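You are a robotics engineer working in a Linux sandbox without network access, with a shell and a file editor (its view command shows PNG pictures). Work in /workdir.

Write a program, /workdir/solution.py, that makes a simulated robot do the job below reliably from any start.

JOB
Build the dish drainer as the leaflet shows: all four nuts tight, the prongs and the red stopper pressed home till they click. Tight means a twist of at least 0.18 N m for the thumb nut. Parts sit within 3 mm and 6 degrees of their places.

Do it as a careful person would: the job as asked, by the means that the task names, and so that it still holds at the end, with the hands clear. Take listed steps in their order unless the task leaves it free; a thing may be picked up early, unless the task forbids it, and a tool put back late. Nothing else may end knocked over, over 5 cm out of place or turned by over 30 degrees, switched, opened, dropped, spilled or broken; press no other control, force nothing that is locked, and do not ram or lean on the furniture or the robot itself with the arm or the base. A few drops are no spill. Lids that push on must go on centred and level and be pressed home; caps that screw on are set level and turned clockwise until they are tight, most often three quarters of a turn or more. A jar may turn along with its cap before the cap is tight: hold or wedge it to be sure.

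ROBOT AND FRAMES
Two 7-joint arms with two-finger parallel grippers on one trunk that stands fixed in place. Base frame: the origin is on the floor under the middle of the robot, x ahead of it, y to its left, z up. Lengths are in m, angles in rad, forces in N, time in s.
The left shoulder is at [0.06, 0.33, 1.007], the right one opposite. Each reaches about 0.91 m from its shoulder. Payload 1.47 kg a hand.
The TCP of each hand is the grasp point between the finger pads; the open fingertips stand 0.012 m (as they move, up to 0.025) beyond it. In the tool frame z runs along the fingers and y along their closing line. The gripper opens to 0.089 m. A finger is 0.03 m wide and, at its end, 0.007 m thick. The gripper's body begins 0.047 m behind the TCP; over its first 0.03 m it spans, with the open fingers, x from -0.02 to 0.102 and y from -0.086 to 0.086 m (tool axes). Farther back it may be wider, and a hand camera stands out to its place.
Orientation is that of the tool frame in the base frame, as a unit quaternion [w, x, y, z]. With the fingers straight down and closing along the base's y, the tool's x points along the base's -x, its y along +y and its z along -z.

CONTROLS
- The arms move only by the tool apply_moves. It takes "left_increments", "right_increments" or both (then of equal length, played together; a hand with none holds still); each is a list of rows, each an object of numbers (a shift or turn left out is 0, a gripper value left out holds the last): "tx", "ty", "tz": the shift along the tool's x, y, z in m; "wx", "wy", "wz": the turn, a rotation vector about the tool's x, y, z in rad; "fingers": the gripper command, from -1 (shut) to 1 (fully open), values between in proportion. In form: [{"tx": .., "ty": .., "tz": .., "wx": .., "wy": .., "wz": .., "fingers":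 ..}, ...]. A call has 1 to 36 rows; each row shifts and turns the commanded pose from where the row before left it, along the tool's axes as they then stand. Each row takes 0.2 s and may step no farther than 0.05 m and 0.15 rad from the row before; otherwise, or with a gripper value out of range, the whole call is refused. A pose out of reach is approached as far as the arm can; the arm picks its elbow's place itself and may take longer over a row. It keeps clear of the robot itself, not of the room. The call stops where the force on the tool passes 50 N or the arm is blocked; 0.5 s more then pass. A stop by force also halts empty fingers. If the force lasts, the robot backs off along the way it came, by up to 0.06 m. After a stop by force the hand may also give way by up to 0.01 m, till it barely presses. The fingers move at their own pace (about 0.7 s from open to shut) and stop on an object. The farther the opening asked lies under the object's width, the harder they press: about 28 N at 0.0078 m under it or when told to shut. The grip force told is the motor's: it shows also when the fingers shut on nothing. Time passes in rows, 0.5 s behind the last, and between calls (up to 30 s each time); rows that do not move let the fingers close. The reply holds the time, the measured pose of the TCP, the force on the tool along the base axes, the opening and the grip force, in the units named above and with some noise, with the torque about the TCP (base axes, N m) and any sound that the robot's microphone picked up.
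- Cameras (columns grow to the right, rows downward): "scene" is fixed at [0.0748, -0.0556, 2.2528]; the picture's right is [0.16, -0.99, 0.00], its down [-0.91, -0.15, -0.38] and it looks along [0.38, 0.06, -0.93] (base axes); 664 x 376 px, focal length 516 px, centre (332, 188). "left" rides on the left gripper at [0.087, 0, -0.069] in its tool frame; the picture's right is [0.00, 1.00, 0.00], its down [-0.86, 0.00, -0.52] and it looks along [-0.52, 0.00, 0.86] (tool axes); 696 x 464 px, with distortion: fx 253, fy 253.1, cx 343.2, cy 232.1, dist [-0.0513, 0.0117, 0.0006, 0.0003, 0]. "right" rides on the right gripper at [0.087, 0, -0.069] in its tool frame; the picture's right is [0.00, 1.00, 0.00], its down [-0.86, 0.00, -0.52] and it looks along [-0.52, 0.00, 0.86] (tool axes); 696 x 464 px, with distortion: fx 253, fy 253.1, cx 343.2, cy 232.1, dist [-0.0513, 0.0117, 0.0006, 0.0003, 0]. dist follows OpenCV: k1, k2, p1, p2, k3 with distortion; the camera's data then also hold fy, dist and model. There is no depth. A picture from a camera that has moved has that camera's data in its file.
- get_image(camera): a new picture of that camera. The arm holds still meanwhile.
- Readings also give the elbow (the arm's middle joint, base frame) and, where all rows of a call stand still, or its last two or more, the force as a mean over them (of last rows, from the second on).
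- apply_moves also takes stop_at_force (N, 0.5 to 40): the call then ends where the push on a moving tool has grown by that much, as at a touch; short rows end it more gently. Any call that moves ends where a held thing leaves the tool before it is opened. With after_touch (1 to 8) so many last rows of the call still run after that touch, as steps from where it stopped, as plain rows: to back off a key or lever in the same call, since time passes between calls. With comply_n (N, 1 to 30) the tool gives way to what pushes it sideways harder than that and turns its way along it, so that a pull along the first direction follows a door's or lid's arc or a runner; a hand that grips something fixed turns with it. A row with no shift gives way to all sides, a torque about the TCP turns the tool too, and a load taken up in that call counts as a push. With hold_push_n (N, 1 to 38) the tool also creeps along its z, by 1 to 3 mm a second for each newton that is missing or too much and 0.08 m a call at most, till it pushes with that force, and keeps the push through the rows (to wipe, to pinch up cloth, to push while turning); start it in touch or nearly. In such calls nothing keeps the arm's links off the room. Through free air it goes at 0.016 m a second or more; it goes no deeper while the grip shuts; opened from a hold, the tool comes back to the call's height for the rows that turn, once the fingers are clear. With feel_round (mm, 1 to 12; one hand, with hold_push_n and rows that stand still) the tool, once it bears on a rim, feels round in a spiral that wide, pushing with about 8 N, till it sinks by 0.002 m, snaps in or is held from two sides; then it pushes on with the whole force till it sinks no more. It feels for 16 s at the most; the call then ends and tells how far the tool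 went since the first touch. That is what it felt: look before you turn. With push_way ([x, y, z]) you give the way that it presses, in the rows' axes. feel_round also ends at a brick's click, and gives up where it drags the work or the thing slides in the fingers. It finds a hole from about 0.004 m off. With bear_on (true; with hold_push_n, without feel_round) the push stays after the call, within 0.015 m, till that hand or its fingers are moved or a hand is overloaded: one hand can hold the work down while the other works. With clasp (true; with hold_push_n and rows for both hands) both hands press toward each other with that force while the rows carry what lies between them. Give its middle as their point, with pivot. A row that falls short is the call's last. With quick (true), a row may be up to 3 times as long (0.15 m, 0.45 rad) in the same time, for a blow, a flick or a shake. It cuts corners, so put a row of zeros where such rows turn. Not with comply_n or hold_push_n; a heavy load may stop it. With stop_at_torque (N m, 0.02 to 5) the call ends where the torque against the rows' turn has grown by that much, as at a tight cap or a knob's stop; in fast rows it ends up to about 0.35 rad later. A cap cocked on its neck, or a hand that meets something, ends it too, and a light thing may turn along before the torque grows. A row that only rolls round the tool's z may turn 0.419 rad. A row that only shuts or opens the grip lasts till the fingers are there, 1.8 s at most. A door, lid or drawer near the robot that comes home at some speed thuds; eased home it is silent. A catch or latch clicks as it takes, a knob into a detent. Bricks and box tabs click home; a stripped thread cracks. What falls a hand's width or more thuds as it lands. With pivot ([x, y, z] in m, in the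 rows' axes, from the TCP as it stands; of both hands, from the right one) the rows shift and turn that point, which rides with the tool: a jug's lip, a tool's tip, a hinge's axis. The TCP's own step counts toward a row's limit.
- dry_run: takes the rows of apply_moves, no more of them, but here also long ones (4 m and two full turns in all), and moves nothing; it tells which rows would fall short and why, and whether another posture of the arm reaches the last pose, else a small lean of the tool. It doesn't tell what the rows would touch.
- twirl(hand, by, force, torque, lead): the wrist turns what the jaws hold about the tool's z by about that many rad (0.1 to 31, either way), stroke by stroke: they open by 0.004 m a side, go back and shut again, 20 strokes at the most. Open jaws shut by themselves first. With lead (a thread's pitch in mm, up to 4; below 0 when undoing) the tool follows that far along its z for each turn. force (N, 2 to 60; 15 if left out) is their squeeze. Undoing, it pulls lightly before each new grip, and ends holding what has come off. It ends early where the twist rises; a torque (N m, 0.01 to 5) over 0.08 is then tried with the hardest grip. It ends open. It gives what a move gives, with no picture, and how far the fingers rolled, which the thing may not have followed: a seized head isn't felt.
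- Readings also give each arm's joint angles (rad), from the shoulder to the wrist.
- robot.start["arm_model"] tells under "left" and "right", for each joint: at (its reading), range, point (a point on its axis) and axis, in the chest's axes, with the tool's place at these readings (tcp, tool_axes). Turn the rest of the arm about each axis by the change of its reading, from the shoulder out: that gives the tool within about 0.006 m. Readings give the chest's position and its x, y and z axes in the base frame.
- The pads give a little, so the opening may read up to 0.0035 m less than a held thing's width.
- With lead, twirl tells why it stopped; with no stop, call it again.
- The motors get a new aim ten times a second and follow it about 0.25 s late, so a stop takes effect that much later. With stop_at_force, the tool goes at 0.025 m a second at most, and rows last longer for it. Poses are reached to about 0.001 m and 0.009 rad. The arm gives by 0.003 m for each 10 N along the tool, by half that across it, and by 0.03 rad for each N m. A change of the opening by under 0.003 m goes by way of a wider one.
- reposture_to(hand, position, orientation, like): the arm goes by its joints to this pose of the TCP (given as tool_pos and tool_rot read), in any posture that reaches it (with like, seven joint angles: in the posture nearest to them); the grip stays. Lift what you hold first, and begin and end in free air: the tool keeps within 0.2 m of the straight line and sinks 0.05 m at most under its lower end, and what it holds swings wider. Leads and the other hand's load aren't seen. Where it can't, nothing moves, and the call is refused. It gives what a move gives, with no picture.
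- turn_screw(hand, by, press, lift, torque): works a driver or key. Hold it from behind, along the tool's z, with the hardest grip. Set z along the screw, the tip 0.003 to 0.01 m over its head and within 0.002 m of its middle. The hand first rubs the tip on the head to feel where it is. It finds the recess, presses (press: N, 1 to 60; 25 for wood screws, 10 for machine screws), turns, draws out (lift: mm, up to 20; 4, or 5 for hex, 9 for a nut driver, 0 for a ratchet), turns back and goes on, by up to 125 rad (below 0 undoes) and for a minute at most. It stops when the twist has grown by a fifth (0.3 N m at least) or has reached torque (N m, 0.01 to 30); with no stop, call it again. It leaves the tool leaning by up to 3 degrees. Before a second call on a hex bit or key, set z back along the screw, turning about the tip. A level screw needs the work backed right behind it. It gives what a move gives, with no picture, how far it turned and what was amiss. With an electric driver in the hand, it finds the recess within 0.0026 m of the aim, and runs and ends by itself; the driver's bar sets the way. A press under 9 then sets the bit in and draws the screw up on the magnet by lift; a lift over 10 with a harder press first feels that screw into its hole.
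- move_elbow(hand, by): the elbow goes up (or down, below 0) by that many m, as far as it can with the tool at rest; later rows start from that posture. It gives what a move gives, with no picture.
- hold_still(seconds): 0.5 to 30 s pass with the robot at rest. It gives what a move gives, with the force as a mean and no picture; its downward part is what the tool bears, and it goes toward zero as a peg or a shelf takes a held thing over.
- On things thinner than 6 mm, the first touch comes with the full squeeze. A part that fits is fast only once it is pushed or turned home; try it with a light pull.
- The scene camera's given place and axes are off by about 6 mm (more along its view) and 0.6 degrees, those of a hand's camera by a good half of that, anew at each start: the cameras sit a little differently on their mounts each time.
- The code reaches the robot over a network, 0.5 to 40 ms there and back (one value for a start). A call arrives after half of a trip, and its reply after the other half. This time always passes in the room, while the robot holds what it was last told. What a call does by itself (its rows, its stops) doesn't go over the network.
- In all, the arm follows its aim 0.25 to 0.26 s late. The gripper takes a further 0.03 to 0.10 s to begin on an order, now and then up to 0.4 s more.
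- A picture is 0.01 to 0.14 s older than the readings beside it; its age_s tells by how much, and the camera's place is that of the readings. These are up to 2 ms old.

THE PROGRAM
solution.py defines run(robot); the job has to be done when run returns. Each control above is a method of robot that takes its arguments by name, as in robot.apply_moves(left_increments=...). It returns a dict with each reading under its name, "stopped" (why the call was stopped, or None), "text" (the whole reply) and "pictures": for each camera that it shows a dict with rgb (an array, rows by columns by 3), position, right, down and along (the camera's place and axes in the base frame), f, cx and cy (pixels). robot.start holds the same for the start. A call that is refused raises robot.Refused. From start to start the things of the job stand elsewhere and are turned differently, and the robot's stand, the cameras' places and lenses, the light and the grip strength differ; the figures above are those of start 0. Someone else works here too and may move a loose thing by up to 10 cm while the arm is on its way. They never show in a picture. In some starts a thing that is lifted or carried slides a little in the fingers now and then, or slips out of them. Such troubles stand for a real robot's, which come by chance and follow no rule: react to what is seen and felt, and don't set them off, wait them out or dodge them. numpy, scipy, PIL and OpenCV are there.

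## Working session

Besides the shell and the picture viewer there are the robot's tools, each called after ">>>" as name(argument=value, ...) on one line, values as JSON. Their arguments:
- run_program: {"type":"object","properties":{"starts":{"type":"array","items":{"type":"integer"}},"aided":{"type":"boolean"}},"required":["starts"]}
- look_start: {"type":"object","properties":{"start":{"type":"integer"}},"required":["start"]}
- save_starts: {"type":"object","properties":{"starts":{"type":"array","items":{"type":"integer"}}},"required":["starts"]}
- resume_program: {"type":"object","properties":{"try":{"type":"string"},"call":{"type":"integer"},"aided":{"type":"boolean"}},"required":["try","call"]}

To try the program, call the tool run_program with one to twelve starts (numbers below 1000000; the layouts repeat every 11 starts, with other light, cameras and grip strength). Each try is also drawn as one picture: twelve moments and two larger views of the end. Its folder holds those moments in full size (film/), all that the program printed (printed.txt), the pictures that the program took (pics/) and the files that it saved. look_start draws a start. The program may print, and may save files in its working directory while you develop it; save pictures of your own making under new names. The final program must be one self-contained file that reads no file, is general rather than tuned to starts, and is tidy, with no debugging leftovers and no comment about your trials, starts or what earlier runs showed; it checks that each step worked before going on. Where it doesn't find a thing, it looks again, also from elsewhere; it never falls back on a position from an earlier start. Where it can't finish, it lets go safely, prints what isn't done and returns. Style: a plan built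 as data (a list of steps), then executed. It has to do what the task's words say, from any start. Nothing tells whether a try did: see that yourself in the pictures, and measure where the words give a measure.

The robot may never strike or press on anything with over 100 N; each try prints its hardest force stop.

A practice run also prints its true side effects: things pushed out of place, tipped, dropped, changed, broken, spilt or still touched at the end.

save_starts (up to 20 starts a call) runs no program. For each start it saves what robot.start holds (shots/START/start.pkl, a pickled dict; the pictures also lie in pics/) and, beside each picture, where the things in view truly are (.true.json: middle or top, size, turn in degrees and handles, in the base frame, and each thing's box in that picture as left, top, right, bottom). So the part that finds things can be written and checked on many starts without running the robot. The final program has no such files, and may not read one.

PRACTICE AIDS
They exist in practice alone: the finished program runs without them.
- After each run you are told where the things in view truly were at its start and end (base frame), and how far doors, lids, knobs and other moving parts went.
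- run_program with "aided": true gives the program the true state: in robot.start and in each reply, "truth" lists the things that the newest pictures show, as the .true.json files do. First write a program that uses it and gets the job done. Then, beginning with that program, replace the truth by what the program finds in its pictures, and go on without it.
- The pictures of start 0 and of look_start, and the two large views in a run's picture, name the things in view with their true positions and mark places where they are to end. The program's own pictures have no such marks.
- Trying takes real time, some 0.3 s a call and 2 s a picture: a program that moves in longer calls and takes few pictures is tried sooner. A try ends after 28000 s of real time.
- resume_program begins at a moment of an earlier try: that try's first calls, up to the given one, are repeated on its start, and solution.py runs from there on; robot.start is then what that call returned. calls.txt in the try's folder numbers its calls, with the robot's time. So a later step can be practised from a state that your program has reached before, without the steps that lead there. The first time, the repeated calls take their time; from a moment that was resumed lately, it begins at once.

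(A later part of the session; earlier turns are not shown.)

```bash
cd /workdir; cat src/f_arm.py src/g_plan.py
```

```text
# ---------------------------------------------------------------------------- arms

UPPER_ARM, FOREARM, FOREARM_KINK = 0.298, 0.351, 0.22
WRIST_BEHIND, WRIST_ASIDE = 0.247, 0.076
WRIST_NEAREST, WRIST_FARTHEST = 0.175, 0.638
ROLL_LIMIT, TWIST_LIMIT, WALL_SPACE = 2.5, 0.35, 0.21
HEAVIEST_PART = 1.6


class Trouble(Exception):
    """A step went wrong in a way that a fresh attempt may mend."""


class Arm:
    """One arm with its gripper and camera. aim is the commanded pose, tool the measured one, wall the y of the wall."""

    def __init__(self, robot, side):
        self.robot, self.side, self.reply = robot, side, robot.start
        self.sign = 1 if side == "left" else -1
        self.shoulder = np.add(robot.start["chest position"], robot.start["arm_model"][side]["point"][0])
        self.rest = tool_pose([0.38, 0.37 * self.sign, TABLE + 0.3], -0.3 * self.sign)
        self.aim, self.wall = self.tool, -np.inf
        self.camera = Camera()
        self.sounds = ""

    def read(self, name):
        return np.array(self.reply[f"{self.side}_{name}"])

    @property
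    def tool(self):
        return pose(self.read("tool_pos"), Rotation.from_quat(np.roll(self.read("tool_rot"), -1)).as_rotvec())

    @property
    def opening(self):
        return float(self.read("width"))

    @property
    def clicked(self):
        return "snap" in self.sounds or "click" in self.sounds

    def holds(self, kind):
        return kind.width - 3.5 * MM < self.opening < kind.width + 1.5 * MM

    def look(self):
        return View(self.robot.get_image(camera=self.side)["pictures"][self.side], self.camera, self.opening)

    def wrist(self, tool):
        """Where the wrist's middle joint is, seen from the shoulder."""
        line = tool[:3, 3] - WRIST_BEHIND * tool[:3, 2] - self.shoulder
        return line - WRIST_ASIDE * unit(line - line @ tool[:3, 2] * tool[:3, 2])

    def bearing(self, tool):
        x, y, _ = self.wrist(tool)
        return np.arctan2(y, x)

    def stretch(self, tool):
        return norm(self.wrist(tool))

    def elbow(self, tool):
        """Where the elbow is, seen from the shoulder."""
        wrist = self.wrist(tool)
        along = min((UPPER_ARM ** 2 + wrist @ wrist - FOREARM ** 2) / (2 * norm(wrist)), UPPER_ARM)
        line = unit(wrist)
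        return along * line + np.sqrt(max(UPPER_ARM ** 2 - along ** 2, 0)) * unit(UP - line[2] * line)

    def bend(self, tool):
        """The angle between forearm and tool, below 0 if the wrist is bent backward. Near 0, the arm flails."""
        slope = np.arcsin(unit(self.elbow(tool) - self.wrist(tool))[2]) + FOREARM_KINK
        along, aside, up = tool[:3, 2] @ (spin(self.bearing(tool)) @ pose(rotvec=(0, slope, 0)))[:3, :3]
        return np.copysign(np.arccos(along), 0.7 * abs(aside) - up)

    def roll(self, tool):
        """About how far the last joint stands from its middle."""
        x, y, _ = (tool[:3, 3] - self.shoulder) @ tool[:3, :3]
        return np.arctan2(y, x)

    def clears_wall(self, tool):
        """Whether the arm keeps away from what hangs on the wall, even if its elbow swings out somewhat."""
        x, y, _ = self.elbow(tool)
        return self.shoulder[1] + min(self.wrist(tool)[1], y + 0.04 - 0.4 * abs(x)) > self.wall + WALL_SPACE

    def reaches(self, tool):
        return (WRIST_NEAREST < self.stretch(tool) < WRIST_FARTHEST and abs(self.roll(tool)) < ROLL_LIMIT
                and self.sign * (tool[1, 3] + 0.1 * tool[1, 0]) > -0.12 - 0.25 * tool[0, 3]
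                and self.sign * self.bearing(tool) > -1.0 and self.bend(tool) > -0.15 and self.clears_wall(tool))

    def strain(self, tool):
        stretch = self.stretch(tool)
        return 0.1 * self.roll(tool) ** 2 + 30 * max(stretch - 0.6, 0.23 - stretch, 0) + 15 * max(0.3 - self.bend(tool), 0)

    def between(self, start, goal, step=0.045):
        """Poses a row apart that lead to goal without winding up the wrist or leaving the arm's reach."""
        ends = []
        for tool in (start, goal):
            swing = unit(np.cross(tool[:3, 2], UP)) * (np.pi - tilt_of(tool))
            yaw, bearing = yaw_of(pose(rotvec=-swing) @ tool), self.bearing(tool)
            ends.append(np.r_[tool[:3, 3] - self.shoulder, swing, bearing + wrap(yaw - bearing)])
        change = ends[1] - ends[0]
        count = int(max(norm(change[:3]) / step, (norm(change[3:6]) + abs(change[6])) / 0.14)) + 1
        nearest = min(norm(ends[0][:2]), norm(ends[1][:2]), 0.28)
        farthest, poses = max(self.stretch(start), self.stretch(goal), WRIST_FARTHEST - 10 * MM), []
        for state in np.linspace(*ends, count + 1)[1:]:
            state[0] = max(state[0], np.sqrt(max(nearest ** 2 - state[1] ** 2, 0)))
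            tool = pose(state[:3] + self.shoulder, state[3:6]) @ tool_pose((0, 0, 0), state[6])
            poses.append(shift(*unit(self.wrist(tool)[:2]) * min(farthest - self.stretch(tool), 0)) @ tool)
        longest = norm(np.diff([tool[:3, 3] for tool in [start] + poses], axis=0)).max()
        return poses if longest < 0.049 else self.between(start, goal, 0.8 * step)

    def send(self, rows, aim, **options):
        """Plays rows that lead to aim, and tells whether they were stopped or fell short."""
        self.reply = self.robot.apply_moves(**{f"{self.side}_increments": rows}, **options)
        self.sounds += str(self.reply.get("heard", ""))
        short = bool(self.reply["stopped"]) or "out of reach" in self.reply["text"]
        self.aim = self.tool if short else aim
        if "left the tool" in str(self.reply["stopped"]) and self.opening < 2 * MM:
            raise Trouble("the load slipped out of the fingers")
        return short

    def follow(self, poses, opening=None, **options):
        for first in range(0, len(poses), 36):
            rows, aim = [], self.aim
            for goal in poses[first:first + 36]:
                change, aim = inverse(aim) @ goal, goal
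                values = np.r_[change[:3, 3], rotvec_of(change)].round(7).tolist()
                rows.append(dict(zip(("tx", "ty", "tz", "wx", "wy", "wz"), values)))
            if opening is not None:
                rows[0].update(fingers_row(opening))
            if self.send(rows, aim, **options):
                return True
        return False

    def go(self, goal, opening=None):
        """Moves through free air."""
        for _ in range(4):
            short = self.follow(self.between(self.aim, goal) + [goal], opening)
            if not short or norm(difference(goal, self.tool) * [1, 1, 1, 0.1, 0.1, 0.1]) < 5 * MM:
                return
            if self.reply["stopped"]:
                break
        raise Trouble(f"the {self.side} arm fell short: {self.reply['stopped'] or 'out of reach'}")

    def settle(self, goal, heights=(5 * MM, 2.5 * MM, 0.0)):
        """Comes down on goal in small steps, each of which takes out most of the remaining error."""
        for height in heights:
            error = difference(shift(z=height) @ goal, self.tool) * [0.8, 0.8, 1, 0.8, 0.8, 0.8]
            self.follow(self.between(self.aim, nudged(self.aim, error)))

    def feel(self, goal, force, step=2 * MM):
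        """Moves slowly toward goal and tells whether something pushed back on the way."""
        return self.follow(self.between(self.aim, goal, step), stop_at_force=force)

    def descend(self, goal):
        """Moves down through air that ought to be free."""
        if self.feel(goal, 8, 10 * MM) and norm(difference(goal, self.tool)[:3]) > 4 * MM:
            raise Trouble(f"the {self.side} hand was stopped on its way down")

    def pull(self, height):
        """Rises gently and tells whether the load came free, with nothing else hanging on it."""
        goal = shift(z=height) @ self.aim
        if all(self.feel(goal, 3.5, 3 * MM) for _ in range(3)):
            return False
        self.send([{}] * 5, self.aim)
        return self.read("force")[2] > -HEAVIEST_PART

    def twist(self, angle, step=0.4, **options):
        """Rolls the tool clockwise about its own axis and tells whether that was stopped."""
        count = int(abs(angle) / step) + 1
        return self.follow([self.aim @ spin(angle * (row + 1) / count) for row in range(count)], **options)

    def grip(self, opening):
        self.send([fingers_row(opening)], self.aim)

    def untwist(self):
        """Turns the upper arm back toward the plane of the arm, or the elbow would swing out sideways."""
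        joints = self.read("joint angles")
        if abs(joints[2]) < TWIST_LIMIT:
            return
        joints[[0, 2]] = -self.sign * self.bearing(self.tool), 0.0
        try:
            self.reply = self.robot.reposture_to(hand=self.side, position=self.read("tool_pos").tolist(),
                                                 orientation=self.read("tool_rot").tolist(), like=joints.tolist())
        except self.robot.Refused:
            return
        self.aim = self.tool


def fingers_row(opening):
    return {"fingers": float(np.clip(2 * opening / FULLY_OPEN - 1, -1, 1))}


# ---------------------------------------------------------------------------- choosing grips and ways

CARRY_HEIGHT = TABLE + 0.125
RELEASE_GAP = 5 * MM
FLUTE = np.pi / 6
Carry = namedtuple("Carry", "cost arm thing grip opening target")


def lattice(corners, spacing):
    """Points on the faces of a block whose corners are ordered as box() orders them."""
    block = corners.reshape(2, 2, 2, 3)
    for axis in range(3):
        count = int(norm(np.diff(block, axis=axis)).max() / spacing) + 2
        block = np.linspace(block.take(0, axis), block.take(1, axis), count, axis=axis)
    surface = np.ones(block.shape[:3], bool)
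    surface[1:-1, 1:-1, 1:-1] = False
    return block[surface]


@lru_cache(maxsize=64)
def gripper_points(opening):
    """Points on the fingers, the gripper's body, the camera and the wrist, in tool axes."""
    fingers = finger_blocks(opening)
    body = [box((-38, 38), (-66, 66), (-150, -58)) * MM, box((38, 120), (-25, 25), (-110, -54)) * MM]
    return np.vstack([lattice(block, 4 * MM) for block in fingers[:4]]
                     + [lattice(block, 9 * MM) for block in fingers[4:] + body]
                     + [lattice(box((-50, 50), (-50, 50), (-300, -150)) * MM, 30 * MM)])


def raised(tool, points):
    """The tool's pose, lifted until these points on it pass over everything that stands on the table."""
    return shift(z=max(0.0, CARRY_HEIGHT - apply(tool, points)[:, 2].min())) @ tool


def backed_off(tool, height):
    """The tool's pose, lifted by height in the plane of the finger pads."""
    way = UP - tool[2, 1] * tool[:3, 1]
    return shift(*height * way / way[2]) @ tool


def best_turn(world, obstacles, arm, kind, frame, grip, opening):
    """Of the turns that leave a part at frame looking the same, the one that suits the grip best, and its cost."""
    best, first = (np.inf, None), 0.0 if kind.period else np.arctan2(-frame[2, 0], frame[2, 1])
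    swept = np.vstack([gripper_points(opening), gripper_points(kind.width + 4 * MM)])
    for turn in first + np.arange(0, 2 * np.pi - 0.01, kind.period or np.pi / 12):
        tool = frame @ spin(turn) @ grip
        high = shift(z=CARRY_HEIGHT - frame[2, 3]) @ tool
        if tool[2, 2] < -0.3 and abs(tool[2, 1]) < 0.6 and arm.reaches(tool) and arm.reaches(high):
            room = world.room(obstacles, apply(tool, swept))
            cost = (np.inf, 8, 3, 1, 0.3, 0)[room] + max(arm.strain(tool), arm.strain(high))
            best = min(best, (cost, spin(turn)), key=lambda option: option[0])
    return best


def plan_carry(world, arms, thing, target, obstacles=None):
    """The easiest way for one arm to take a thing to target, or None. grip is the tool's pose in the thing's frame."""
    kind, best = thing.kind, None
    obstacles = world.obstacles([thing]) if obstacles is None else obstacles
    options = [(effort + extra, grip, kind.width + 2 * gap)
               for effort, grip in kind.grips(thing.fallen) for extra, gap in ((0, kind.gap), (1.5, kind.gap / 2))]
    for (effort, grip, opening), arm in product(sorted(options, key=lambda option: option[0]), arms):
        if best and effort > best.cost:
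            break
        taking, take = best_turn(world, obstacles, arm, kind, thing.frame, grip, opening)
        if take is None:
            continue
        leaving, leave = best_turn(world, obstacles, arm, kind, target, grip, kind.width + 2 * RELEASE_GAP)
        if leave is not None and (best is None or effort + taking + leaving < best.cost):
            best = Carry(effort + taking + leaving, arm, thing, take @ grip, opening, target @ leave @ inverse(take))
    return best


def free_places(world, thing, near, keep_out=()):
    """Poses where a thing can stand with room around it, the nearest to the given point first."""
    heights = world.heights([thing])
    taken = ((heights > world.floor + 1 * MM) | (world.table == 0)).astype(np.uint8)
    for corners in keep_out:
        world.paint(taken, corners, 1)
    room = cv2.distanceTransform(1 - taken, cv2.DIST_L2, 3) * world.grid.cell
    spots = box(np.arange(0.25, 0.8, 0.02), np.arange(-0.5, 0.5, 0.02), [TABLE])
    places = []
    for spot in spots[np.argsort(norm(spots[:, :2] - near[:2]))]:
        for yaw in (0, np.pi / 2) if thing.kind.period else (0,):
            place = upright((*spot[:2], world.floor_at(spot) + 4 * MM), yaw)
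            spare = world.grid.read(room, apply(place, thing.kind.inside)).min()
            if spare > 30 * MM and all(norm(spot - other[:3, 3]) > 0.05 for other in places):
                places.append(place)
    return places


def plan_move(world, arms, thing, near, keep_out=(), onward=None):
    """A carry that stands a thing on a free place, from which it can be taken to onward if that is given, or None.

    If a fallen thing can't be stood up in one go, it is laid where it can."""
    obstacles, places = world.obstacles([thing]), free_places(world, thing, near, keep_out)[:25]
    stages = [(place, onward) for place in places]
    if thing.fallen:
        lying = Thing(thing.kind, pose(rotvec=(min(tilt_of(thing.frame), 1.6), 0, 0)))
        rest = shift(*-lying.middle[:2], -lying.bottom) @ lying.frame
        stages += [(place @ spin(yaw) @ rest, place) for place in places[:12] for yaw in np.arange(8) * np.pi / 4]
    options = []
    for place, goal in stages:
        first = plan_carry(world, arms, thing, place, obstacles)
        second = first and (first if goal is None else plan_carry(world, arms, Thing(thing.kind, place), goal, obstacles))
        if second:
            options.append((first.cost + second.cost, first))
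            if options[-1][0] < 8 or len(options) == 12:
                break
    return min(options, key=lambda option: option[0], default=(0, None))[1]


def plan_strokes(world, arm, nut):
    """The widest range of yaws, in whole flutes, through which the arm can turn a nut: where it starts, and its size."""
    obstacles, points = world.obstacles([nut]), gripper_points(NUT.width + 2 * RELEASE_GAP)
    centre = nut.position + (4.5 * MM + fingertip(NUT.width)) * UP
    best, run = (0.0, 0), 0
    for yaw in arm.bearing(tool_pose(centre, 0)) + FLUTE * np.arange(-4.5, 5):
        tool = tool_pose(centre, yaw)
        free = arm.reaches(shift(z=0.04) @ tool) and world.room(obstacles, apply(tool, points)) >= 4
        run = run + 1 if free else 0
        if run - 1 > best[1]:
            best = yaw, run - 1
    return tool_pose(centre, best[0]), best[1] * FLUTE


def plan_hoop_grip(world, arms, hoop, busy):
    """An arm, and a grip in the hoop's frame, that has the pads upright on both sides of the hoop's bar."""
    obstacles = world.obstacles([thing for thing in world.parts if thing.kind is HOOP])
    bar, options = shift(z=HOOP.top), []
    for arm, lean in product(arms, HOOP.leans):
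        grip = tool_pose((0, 0, 0), 0, lean) @ shift(z=5.5 * MM - fingertip(HOOP.width))
        cost, turn = best_turn(world, obstacles, arm, HOOP, hoop.frame @ bar, grip, HOOP.width + 2 * RELEASE_GAP)
        if turn is not None:
            options.append((cost + 5 * abs(lean) + (arm is not busy), arm, bar @ turn @ grip))
    if not options:
        raise Trouble("no hand can get at the hoop")
    return min(options, key=lambda option: option[0])[1:]


def within_reach(arms, base, spare):
    """Whether an upright hand reaches every stud and rail of a base at this pose."""
    spots = apply(base, [(x, y, 0.11) for x, y in np.vstack([BASE.studs, BASE.rails])])
    return all(any(arm.stretch(tool_pose(spot, 0)) < WRIST_FARTHEST - spare for arm in arms) for spot in spots)


def plan_drag(world, arms):
    """Where the base has to stand to be within reach, as far as there is room."""
    frame, rim = world.base.frame, BASE.edges[0]
    while not within_reach(arms, frame, 6 * MM):
        nearer = shift(x=-5 * MM) @ frame
        if world.grid.read(world.ground, apply(nearer, rim)).max() > TABLE + 1 * MM \
                or not world.grid.read(world.table, apply(nearer, 0.78 * rim)).all():
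            break
        frame = nearer
    return frame


def plan_rim_grip(world, arms, goal, opening):
    """An arm, and a grip on the base's near rim in the base's frame, that can slide the base to goal."""
    obstacles, options = world.obstacles(), []
    out = min(circle(4), key=lambda side: world.base.frame[0, :3] @ side)
    for offset in np.arange(-0.09, 0.1, 0.015):
        point = out * (np.r_[BASE.half, 0] - 1.5 * MM) + offset * np.cross(UP, out) + (11 * MM + fingertip(0.004)) * UP
        for side in (-1, 1):
            grip = tool_pose(point, np.arctan2(out[1], out[0]) + side * np.pi / 2)
            room = world.room(obstacles, apply(world.base.frame @ grip, gripper_points(opening)))
            options += [(10 * abs(offset) - room, arm, grip) for arm in arms if room
                        and all(arm.reaches(shift(z=0.11) @ frame @ grip) for frame in (world.base.frame, goal))]
    if not options:
        raise Trouble("no hand can get at the base's rim")
    return min(options, key=lambda option: option[0])[1:]
```

```bash
cd /workdir; cat src/h_job.py
```

```text
# ---------------------------------------------------------------------------- the work

SURVEY = [(0.38, 0.36, 0.0, 0.35), (0.52, 0.34, 1.5, 0.45), (0.64, 0.33, 0.0, 0.5), (0.55, 0.22, -1.5, 0.2)]
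FROM_ABOVE = [(-1.5, 0.1, 0.3), (-0.5, 0.55, 0.3), (0.5, 0.2, 0.3), (1.5, 0.4, 0.3)]
FROM_ASIDE = [(2.2, -0.3, 0.24), (0.75, -0.2, 0.22), (-0.75, -0.2, 0.22), (-2.2, -0.3, 0.24)]
PECKS = np.vstack([np.zeros((2, 3)), 1.5 * MM * circle(6), 3 * MM * circle(10)])
SLIDES = [pose((x * MM, 0, z * MM), (0, turn, 0)) for x in (-7, 0, 7) for z in (-7, 0, 7) for turn in (-0.14, 0, 0.14)]
SLIDE_SPREAD = np.array([5 * MM, 0.7 * MM, 5 * MM, 0.02, 0.1, 0.003])
TOUCH_FORCE, WEDGE_TORQUE, LEAN_LIMIT = 4, 0.1, 0.04
SEATING_TORQUE, TIGHT_TORQUES = 0.1, (0.25, 0.3)


class Builder:
    """Carries out the steps.

    busy is the arm at work, load the thing in its hand, hold that thing's pose in the tool's frame and origin the
    pose it was taken from. doubts are places that need another look, misses those where a thing didn't show."""

    def __init__(self, robot):
        self.arms = [Arm(robot, "left"), Arm(robot, "right")]
        self.world, self.doubts, self.misses = World(), [], []
        self.busy = self.load = self.hold = self.origin = None

    # ------------------------------------------------------------------------ moving

    def bulk(self, arm):
        """Points on the hand and on what it holds, in tool axes."""
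        points = gripper_points(round(arm.opening, 2))
        return points if self.load is None else np.vstack([points, apply(self.hold, np.vstack(self.load.kind.pieces))])

    def rise(self, arm):
        lift = raised(arm.aim, self.bulk(arm))[2, 3] - arm.aim[2, 3]
        if lift > 3 * MM:
            arm.go(shift(z=lift) @ arm.aim if self.load else backed_off(arm.aim, lift))

    def travel(self, arm, goal, opening=None):
        """Goes up and across to above goal, round the leaflet if need be, once the other arm is out of the way."""
        if self.busy not in (arm, None):
            self.travel(self.busy, self.busy.rest)
        self.busy = arm
        points = self.bulk(arm) if opening is None else np.vstack([self.bulk(arm), gripper_points(opening)])
        start, end, obstacles = raised(arm.aim, points), raised(goal, points), self.world.obstacles([self.load])
        for back in np.arange(0, 0.4, 0.05):
            limit = max(start[0, 3], end[0, 3]) - back
            stops = [start] + [shift(x=limit - tool[0, 3]) @ tool for tool in (start, end) if tool[0, 3] > limit] + [end]
            way = [tool for pair in zip(stops, stops[1:]) for tool in arm.between(*pair)]
            rooms = [self.world.room(obstacles, apply(tool, points)) for tool in way]
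            if min(rooms) >= min(rooms[0], rooms[-1]):
                break
        self.rise(arm)
        for stop in stops[1:]:
            for tool in arm.between(arm.aim, stop)[::-6][::-1]:
                arm.untwist()
                arm.go(raised(tool, points), opening)
        arm.untwist()

    def withdraw(self):
        if self.busy:
            self.travel(self.busy, self.busy.rest)
        self.busy = None

    # ------------------------------------------------------------------------ looking

    def look_over_table(self, arm):
        views = []
        for x, y, yaw, lean in SURVEY:
            self.travel(arm, tool_pose((x, y * arm.sign, TABLE + 0.33), yaw * arm.sign, lean), FULLY_OPEN)
            views.append(arm.look())
        return views

    def look_around(self, point, sides, arm=None):
        """Pictures of a point from sides given as turn, lean and distance, or from as near as the arm can safely get."""
        arm = arm or max(self.arms, key=lambda arm: arm.sign * point[1] + 0.15 * (arm is self.busy))
        obstacles, views = self.world.obstacles(), []
        for turn, lean, distance in sides:
            tool = tool_pose(point, arm.bearing(tool_pose(point, 0)) + turn * arm.sign, lean)
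            tool = tool @ shift(*-apply(CAMERA_IN_TOOL, (0, -0.25 * distance, distance)))
            tool = raised(tool, gripper_points(FULLY_OPEN))
            retreat = (arm.rest[:3, 3] + (0.1, 0, -0.1) - tool[:3, 3]) / 12
            for _ in range(12):
                if arm.reaches(tool) and arm.bend(tool) > 0.2 and arm.stretch(tool) > 0.22 \
                        and self.world.room(obstacles, apply(tool, gripper_points(FULLY_OPEN))) == len(MARGINS):
                    self.travel(arm, tool, FULLY_OPEN)
                    views.append(arm.look())
                    break
                tool = shift(*retreat) @ tool
        return views

    def find_base(self, views, cameras=()):
        """Searches the views for the base, and calibrates the given cameras on it."""
        options = []
        for thing in sweep(BASE, views, WORK_AREA, TABLE, 4):
            for camera in cameras:
                camera.mount = np.eye(4)
            fit(thing, views, reaches=(8, 8, 6, 6, 4, 3, 2), cameras=cameras)
            options.append((thing, [camera.mount for camera in cameras]))
        base, mounts = max(options, key=lambda option: option[0].match, default=(None, []))
        if base is None or base.match < BASE.least_match:
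            raise Trouble("the base wasn't found")
        for camera, mount in zip(cameras, mounts):
            camera.mount = mount
        self.world.base = base
        self.world.move_base(base.frame)

    def check_base(self, view):
        """Follows the base if it has shifted a little."""
        world = self.world
        hidden_by = [thing for thing in world.parts if thing.seat is not None or thing is self.load]
        for spread, reaches in ((0.4, (4, 3, 2, 2)), (2, (16, 14, 12, 10) + WIDE_REACHES)):
            base = fit(Thing(BASE, world.base.frame), [view], spread * BASE.spread, None, reaches, hidden_by)
            if base.match > BASE.least_match:
                world.move_base(base.frame)
                return
        world.base.match = 0.0
        raise Trouble("the base isn't where it was")

    def check_load(self, arm, view):
        """Measures how the load sits in the fingers."""
        thing, kind, tool = self.load, self.load.kind, arm.tool
        if not arm.holds(kind):
            raise Trouble(f"the {kind.name} slipped out of the fingers")
        pads, thing.frame = tool @ shift(z=12 * MM), tool @ self.hold
        sighting = fit(Thing(kind, thing.frame), [view], kind.play, pads, (6, 4, 3, 2, 2))
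        if sighting.match < 0.75 and not kind.small:
            slid = max((fit(Thing(kind, pads @ slide @ inverse(pads) @ thing.frame), [view], SLIDE_SPREAD, pads, WIDE_REACHES)
                        for slide in SLIDES), key=lambda option: option.match)
            sighting = slid if slid.match > sighting.match + 0.2 else sighting
        moved, self.hold = norm(sighting.middle - thing.middle), inverse(tool) @ sighting.frame
        thing.frame = sighting.frame
        if sighting.match < 0.4 or kind.small and moved > 2 * MM:
            raise Trouble(f"the {kind.name} slid in the fingers")

    def lose(self, thing):
        """Forgets a thing, so that it is looked for anew."""
        self.world.parts.remove(thing)
        self.doubts.append(np.r_[thing.middle[:2], TABLE])

    def relocate(self, thing, view):
        """Makes sure that a loose thing is still where it was, unless it has proved hard to see there."""
        sighting = sighted(thing, [view])
        if sighting.match > thing.kind.least_match:
            thing.frame = sighting.frame
        elif all(norm(thing.middle - point) > 4 * MM for point in self.misses):
            self.misses.append(thing.middle)
            self.lose(thing)
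            raise Trouble(f"the {thing.kind.name} isn't where it was")

    def confirm(self, things, views):
        """Makes sure that things sit in their seats; looks from more sides before it doubts that."""
        for sides in ([], FROM_ABOVE, FROM_ASIDE):
            for view in self.look_around(things[0].middle, sides) or views:
                self.check_base(view)
                things = [thing for thing in things if not shows_seated(thing, view)]
            if not things:
                return
        for thing in things:
            self.lose(thing)
        raise Trouble(f"a {things[0].kind.name} isn't in its place")

    # ------------------------------------------------------------------------ taking and putting

    def pick_up(self, carry):
        """Comes down on a thing in two stages, making sure at each that it is still there, and grips it."""
        arm, thing, world = carry.arm, carry.thing, self.world
        self.travel(arm, backed_off(thing.frame @ carry.grip, 30 * MM), carry.opening)
        self.relocate(thing, arm.look())
        tool = thing.frame @ carry.grip
        over = np.vstack(thing.pieces)[:, 2].max() + 8 * MM - apply(tool, gripper_points(carry.opening))[:, 2].min()
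        arm.descend(backed_off(tool, over))
        self.relocate(thing, arm.look())
        tool = thing.frame @ carry.grip
        arm.settle(backed_off(tool, over - 4 * MM), [0])
        if arm.feel(backed_off(arm.aim, tool[2, 3] - arm.tool[2, 3]), TOUCH_FORCE + 1, 4 * MM) \
                and arm.tool[2, 3] > tool[2, 3] + 3 * MM:
            for finger in finger_blocks(carry.opening)[:2]:
                world.note_bump(apply(arm.tool, finger[:4]))
            self.lose(thing)
            raise Trouble(f"the fingers met something beside the {thing.kind.name}")
        arm.grip(0.0)
        if not arm.holds(thing.kind):
            arm.grip(carry.opening)
            self.lose(thing)
            raise Trouble(f"the fingers missed the {thing.kind.name}")
        self.load, self.hold, self.origin = thing, inverse(arm.tool) @ thing.frame, thing.frame
        self.hold[1, 3] -= (self.hold @ carry.grip)[1, 3]
        if not arm.pull(30 * MM):
            raise Trouble(f"the {thing.kind.name} didn't come free")

    def let_go(self, arm):
        self.load.frame = arm.tool @ self.hold
        arm.grip(self.load.kind.width + 2 * RELEASE_GAP)
        self.load = None

    def set_down(self, arm, place):
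        """Lowers the load on a place; a hoop is worked back into its holder."""
        thing = self.load
        if thing.kind is HOOP:
            place = shift(z=-10 * MM) @ upright(apply(place, 10 * MM * UP), yaw_of(place))
        tool = place @ inverse(self.hold)
        self.travel(arm, tool)
        arm.descend(shift(z=35 * MM) @ tool)
        for offset in PECKS:
            arm.settle(shift(*offset + 25 * MM * UP) @ tool)
            arm.feel(shift(z=-40 * MM) @ arm.aim, TOUCH_FORCE, 3 * MM)
            if thing.kind is not HOOP or arm.tool[2, 3] < tool[2, 3] + 6 * MM:
                break
        self.let_go(arm)
        self.rise(arm)
        thing.examined, thing.match = False, min(thing.match, 0.7)
        if thing.kind is not HOOP and not thing.fallen:
            thing.frame = upright((*thing.position[:2], self.world.floor_at(thing.position)), yaw_of(thing.frame))

    def move_aside(self, thing, near, keep_out=(), onward=None):
        """Puts a thing on a free place, and tells whether there was a way to."""
        carry = plan_move(self.world, self.arms, thing, near, keep_out, onward)
        if carry:
            self.pick_up(carry)
            self.origin = carry.target
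            self.set_down(carry.arm, carry.target)
        return bool(carry)

    def make_way(self, thing, target):
        """Moves a neighbour that keeps the hands from a thing, or else stands the thing where it is handier."""
        world = self.world
        for other in world.parts:
            if other.seat is None and other.kind is not HOOP and 0 < norm(other.position - thing.position) < 0.2 \
                    and not thing.fallen and plan_carry(world, self.arms, thing, target, world.obstacles([thing, other])):
                return self.move_aside(other, other.position, [thing.position + 0.16 * circle(12)])
        return thing.kind is not HOOP and self.move_aside(thing, (thing.position + (0.45, 0, 0)) / 2, onward=target)

    def gather(self, kind):
        """The loose parts of a kind, after a search if there are none and a closer look at any that is unclear."""
        world = self.world
        if not world.loose(kind):
            world.update([view for arm in self.arms for view in self.look_over_table(arm)], WORK_AREA)
        for side in (0, 0.3, -0.3):
            if not world.loose(kind):
                world.update(self.look_around(world.base.position + (0, side, 0), FROM_ABOVE + FROM_ASIDE), WORK_AREA)
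        for thing in world.loose(kind):
            if not thing.examined and (thing.match < kind.sure_match or thing.fallen):
                views = self.look_around(thing.middle, FROM_ASIDE + FROM_ABOVE[:1])
                thing.examined, thing.match = True, 0.0
                world.update(views, around(thing.middle, 0.15), [kind])
        return world.loose(kind)

    def choose(self, kind, seat):
        """Plans to bring a part to its seat: one that is already there but sits badly, or else the handiest."""
        world = self.world
        target = Thing(kind, world.base.frame @ seat)
        for _ in range(5):
            things = self.gather(kind)
            if not things:
                raise Trouble(f"no loose {kind.name} was found")
            things = [thing for thing in things if norm((thing.position - target.position)[:2]) < 12 * MM] or things
            carries = [plan_carry(world, self.arms, thing, target.frame) for thing in things if not thing.fallen]
            if any(carries):
                return min(filter(None, carries), key=lambda carry: carry.cost)
            if not any(self.make_way(thing, target.frame) for thing in things):
                break
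        raise Trouble(f"no hand can bring a {kind.name} to its place")

    def insert(self, arm, seat):
        """Lines the load up over its seat by sight and lowers it by touch; tries close by if it meets the edge."""
        kind, world = self.load.kind, self.world
        mount = Thing(SOCKETS, world.base.frame)

        def goal(height):
            return mount.frame @ shift(z=height) @ seat @ inverse(self.hold)

        def height():
            return (inverse(mount.frame @ seat) @ arm.tool @ self.hold)[2, 3]

        def line_up():
            view = arm.look()
            self.check_load(arm, view)
            self.check_base(view)
            mount.frame = world.base.frame
            if kind is HOOP:
                fit(mount, [view], reaches=(3, 2, 2), hidden_by=[thing for thing in world.parts if thing.kind is HOOP])

        def home():
            return arm.clicked if kind.clicks else height() < kind.slack

        self.travel(arm, goal(0))
        line_up()
        arm.descend(goal(kind.entry + 11 * MM))
        arm.sounds = ""
        for offset in PECKS:
            line_up()
            arm.settle(shift(*offset) @ goal(kind.entry + 3 * MM))
            if not arm.feel(shift(z=-height() - 8 * MM) @ arm.aim, TOUCH_FORCE):
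                raise Trouble(f"the {kind.name} met nothing at its place")
            if kind.press and height() < kind.entry - 2.5 * MM and not home():
                arm.feel(shift(z=-height() - 8 * MM) @ arm.aim, kind.press, 1.5 * MM)
            if home() and arm.holds(kind):
                return
            if not arm.pull(kind.entry + 11 * MM - height()):
                break
        raise Trouble(f"the {kind.name} wouldn't go into its place")

    def free_hand(self):
        """After a trouble, puts the load back or else down, and lifts the open hand clear."""
        arm, thing = self.busy, self.load
        if thing and arm.holds(thing.kind):
            place, self.origin = self.origin, None
            if place is not None and arm.pull(20 * MM):
                self.set_down(arm, place)
                return
            arm.feel(shift(z=TABLE - (arm.tool @ self.hold)[2, 3]) @ arm.aim, TOUCH_FORCE, 5 * MM)
        if thing:
            self.let_go(arm)
            self.lose(thing)
        elif arm and arm.read("finger_force") > 5:
            arm.grip(arm.opening + 2 * RELEASE_GAP)
        if arm:
            self.rise(arm)

    def recover(self):
        """Frees the hand, and looks again wherever something was amiss."""
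        world = self.world
        self.free_hand()
        if world.base and not world.base.match:
            self.find_base(self.look_around(world.base.position, FROM_ABOVE + FROM_ASIDE))
        while self.doubts:
            point = self.doubts.pop()
            self.doubts = [other for other in self.doubts if norm(other - point) > 0.1]
            views = self.look_around(point, FROM_ABOVE + FROM_ASIDE)
            world.check_seats(views)
            world.update(views, around(point, 0.3))

    # ------------------------------------------------------------------------ the steps; each passes over what is done

    def survey(self):
        """Looks the table over with both hands, calibrates their cameras on the base and finds the parts."""
        world, views = self.world, []
        if world.parts:
            return
        self.withdraw()
        cameras = [arm.camera for arm in self.arms]
        for arm in self.arms:
            inward = spin(-arm.sign * max(arm.sign * arm.bearing(arm.aim) + 0.1, 0))
            ahead = shift(*arm.shoulder) @ inward @ shift(*-arm.shoulder) @ arm.aim
            arm.go(shift(z=arm.rest[2, 3] - ahead[2, 3]) @ ahead, FULLY_OPEN)
            arm.go(arm.rest)
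        for arm in self.arms:
            views += self.look_over_table(arm)
            balance_colours(arm.camera, views[-len(SURVEY):])
        self.find_base(views, cameras)
        leaflets = [thing for thing in sweep(LEAFLET, views, WORK_AREA, TABLE, 8) if abs(yaw_of(thing.frame)) < 1]
        if not leaflets:
            raise Trouble("the leaflet wasn't found")
        world.leaflet = fit(leaflets[0], views)
        for arm in self.arms[::-1]:
            views += self.look_around(world.base.position, FROM_ABOVE, arm)
        fit(world.base, views, reaches=WIDE_REACHES, cameras=cameras)
        for kinds in ([RAIL], PARTS):
            world.parts = []
            world.update(views, WORK_AREA, kinds)
            world.map_table(views)
        for arm in self.arms:
            arm.wall = world.wall

    def draw_near(self):
        """Slides the base nearer by its rim if its far studs are out of an upright hand's reach."""
        world = self.world
        if all(world.seated(seat) and world.seated(seat).tight for seat in SEATS[NUT]) \
                or within_reach(self.arms, world.base.frame, 2 * MM):
            return
        goal = Thing(BASE, plan_drag(world, self.arms))
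        if norm(goal.position - world.base.position) < 4 * MM:
            return
        for thing in [thing for thing in world.parts if thing.seat is None]:
            if max(cv2.pointPolygonTest(goal.footprint, corner.tolist(), True) for corner in thing.footprint) > -0.02:
                if not self.move_aside(thing, thing.position, [goal.footprint]):
                    raise Trouble(f"a {thing.kind.name} is in the base's way")
        opening = 22 * MM
        arm, grip = plan_rim_grip(world, self.arms, goal.frame, opening)
        self.travel(arm, world.base.frame @ grip, opening)
        self.check_base(arm.look())
        arm.descend(shift(z=20 * MM) @ world.base.frame @ grip)
        if arm.feel(world.base.frame @ grip, TOUCH_FORCE + 1, 4 * MM):
            raise Trouble("the fingers met something beside the base's rim")
        arm.grip(0.0)
        arm.feel(shift(*goal.position - world.base.position) @ arm.aim, 15, 5 * MM)
        world.move_base(shift(*(arm.tool[:2, 3] - (world.base.frame @ grip)[:2, 3])) @ world.base.frame)
        arm.grip(opening)
        self.rise(arm)
        self.check_base(arm.look())
        if world.base.position[0] > goal.position[0] + 8 * MM:
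            raise Trouble("the base didn't follow the hand")

    def fit_part(self, kind, seat):
        """Brings a part to its seat. A hoop is left leaning back, which makes room for the fingers at the next one."""
        world = self.world
        if world.seated(seat):
            return
        carry = self.choose(kind, seat)
        turned_seat = inverse(world.base.frame) @ carry.target
        self.pick_up(carry)
        self.insert(carry.arm, turned_seat)
        self.let_go(carry.arm)
        carry.thing.seat = seat
        if kind is HOOP:
            carry.arm.feel(shift(*-13 * MM * world.base.frame[:3, 0]) @ carry.arm.aim, TOUCH_FORCE - 1, 3 * MM)
        self.rise(carry.arm)
        self.confirm([carry.thing], [carry.arm.look()])

    def tighten(self, seat):
        """Runs a nut down stroke by stroke until it bears each of the test torques."""
        world, opening = self.world, NUT.width + 2 * RELEASE_GAP
        nut = world.seated(seat)
        if nut.tight:
            return
        arm = max(self.arms, key=lambda arm: plan_strokes(world, arm, nut)[1] + 0.6 * (arm is self.busy))
        start, stroke = plan_strokes(world, arm, nut)
        if not stroke:
            raise Trouble("no hand has room to turn the nut")
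        grip = inverse(nut.frame) @ start
        self.travel(arm, start, opening)
        self.check_base(arm.look())
        arm.descend(shift(z=28 * MM) @ nut.frame @ grip)
        arm.settle(nut.frame @ grip, np.array([22, 12, 6, 3, 0]) * MM)
        start, turned, tests = arm.aim, 0.0, None
        while tests != []:
            arm.grip(0.0)
            if not arm.holds(NUT) or turned > 20 * np.pi:
                self.lose(nut)
                raise Trouble("the nut doesn't run down its stud")
            before = arm.roll(arm.tool)
            if tests is None:
                tests = list(TIGHT_TORQUES) if arm.twist(stroke, stop_at_torque=SEATING_TORQUE) else None
            else:
                tests = tests[1:] if arm.twist(min(stroke, 2 * FLUTE), 0.04, stop_at_torque=tests[0]) else None
            angle = before - arm.roll(arm.tool)
            turned += angle
            arm.grip(opening)
            if tests != []:
                arm.twist(-angle)
                arm.go(start)
        self.rise(arm)
        self.confirm([nut], [arm.look()])
        nut.tight = True

    def straighten(self, seat):
        """Stands a hoop upright and turns it between loose fingers till its legs wedge in their wide holes."""
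        hoop, bar = self.world.seated(seat), HOOP.top * UP
        if tilt_of(hoop.slant) < LEAN_LIMIT:
            return
        arm, grip = plan_hoop_grip(self.world, self.arms, hoop, self.busy)
        self.travel(arm, hoop.frame @ grip, HOOP.width + 2 * RELEASE_GAP)
        self.confirm([hoop], [arm.look()])
        aside = shift(*apply(hoop.frame @ hoop.slant, bar)[:2] - apply(hoop.frame, bar)[:2])
        self.travel(arm, aside @ hoop.frame @ grip, HOOP.width + 2 * RELEASE_GAP)
        if arm.feel(aside @ hoop.frame @ grip, TOUCH_FORCE, 5 * MM) and arm.tool[2, 3] > (hoop.frame @ grip)[2, 3] + 3 * MM:
            arm.feel(aside @ arm.aim, TOUCH_FORCE)
            raise Trouble("the next hoop leant in the fingers' way")
        arm.follow(arm.between(arm.aim, shift(z=2 * MM) @ hoop.frame @ grip, 4 * MM), 8 * MM)
        arm.settle(hoop.frame @ grip, [0])
        centre = shift(*apply(arm.aim @ inverse(grip), bar))
        arm.follow([centre @ spin(angle) @ inverse(centre) @ arm.aim for angle in np.r_[0.04, 0.08:0.23:0.008]],
                   stop_at_torque=WEDGE_TORQUE)
        arm.grip(HOOP.width + 2 * RELEASE_GAP)
        self.rise(arm)
        self.confirm([hoop], [arm.look()])
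        if tilt_of(hoop.slant) > LEAN_LIMIT:
            raise Trouble("the hoop still leans")

    def inspect(self):
        """Makes sure that every part still sits in its place."""
        self.confirm(list(self.world.parts), [])


# ---------------------------------------------------------------------------- the plan

Step = namedtuple("Step", "label action arguments")
ATTEMPTS = 8


def assembly_plan():
    steps = [Step("finding the parts", Builder.survey, ()), Step("bringing the base within reach", Builder.draw_near, ())]
    for kind, seats in SEATS.items():
        for number, seat in enumerate(seats, 1):
            name = f"{kind.name} {number} of {len(seats)}"
            steps.append(Step(f"fitting {name}", Builder.fit_part, (kind, seat)))
            if kind is NUT:
                steps.append(Step(f"tightening {name}", Builder.tighten, (seat,)))
    straightening = [Step(f"straightening hoop {number}", Builder.straighten, (seat,))
                     for number, seat in enumerate(SEATS[HOOP], 1)][::-1]
    return [*steps, *straightening, Step("checking the drainer", Builder.inspect, ()), *straightening,
            Step("taking the hands away", Builder.withdraw, ())]


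def run(robot):
    """Works through the plan; after a trouble it recovers and begins again with the first step that isn't done."""
    builder, plan, troubles = Builder(robot), assembly_plan(), Counter()
    number = 0
    while troubles[number] < ATTEMPTS:
        try:
            builder.recover()
            for number, step in enumerate(plan):
                step.action(builder, *step.arguments)
            print("The dish drainer is built.")
            return
        except (Trouble, robot.Refused) as trouble:
            print(f"Trouble in {plan[number].label}: {trouble}")
            troubles[number] += 1
    for action in (builder.free_hand, builder.free_hand, builder.withdraw):
        with suppress(Trouble, robot.Refused):
            action()
    print("Not done: " + ", ".join(step.label for step in plan[number:]))
```

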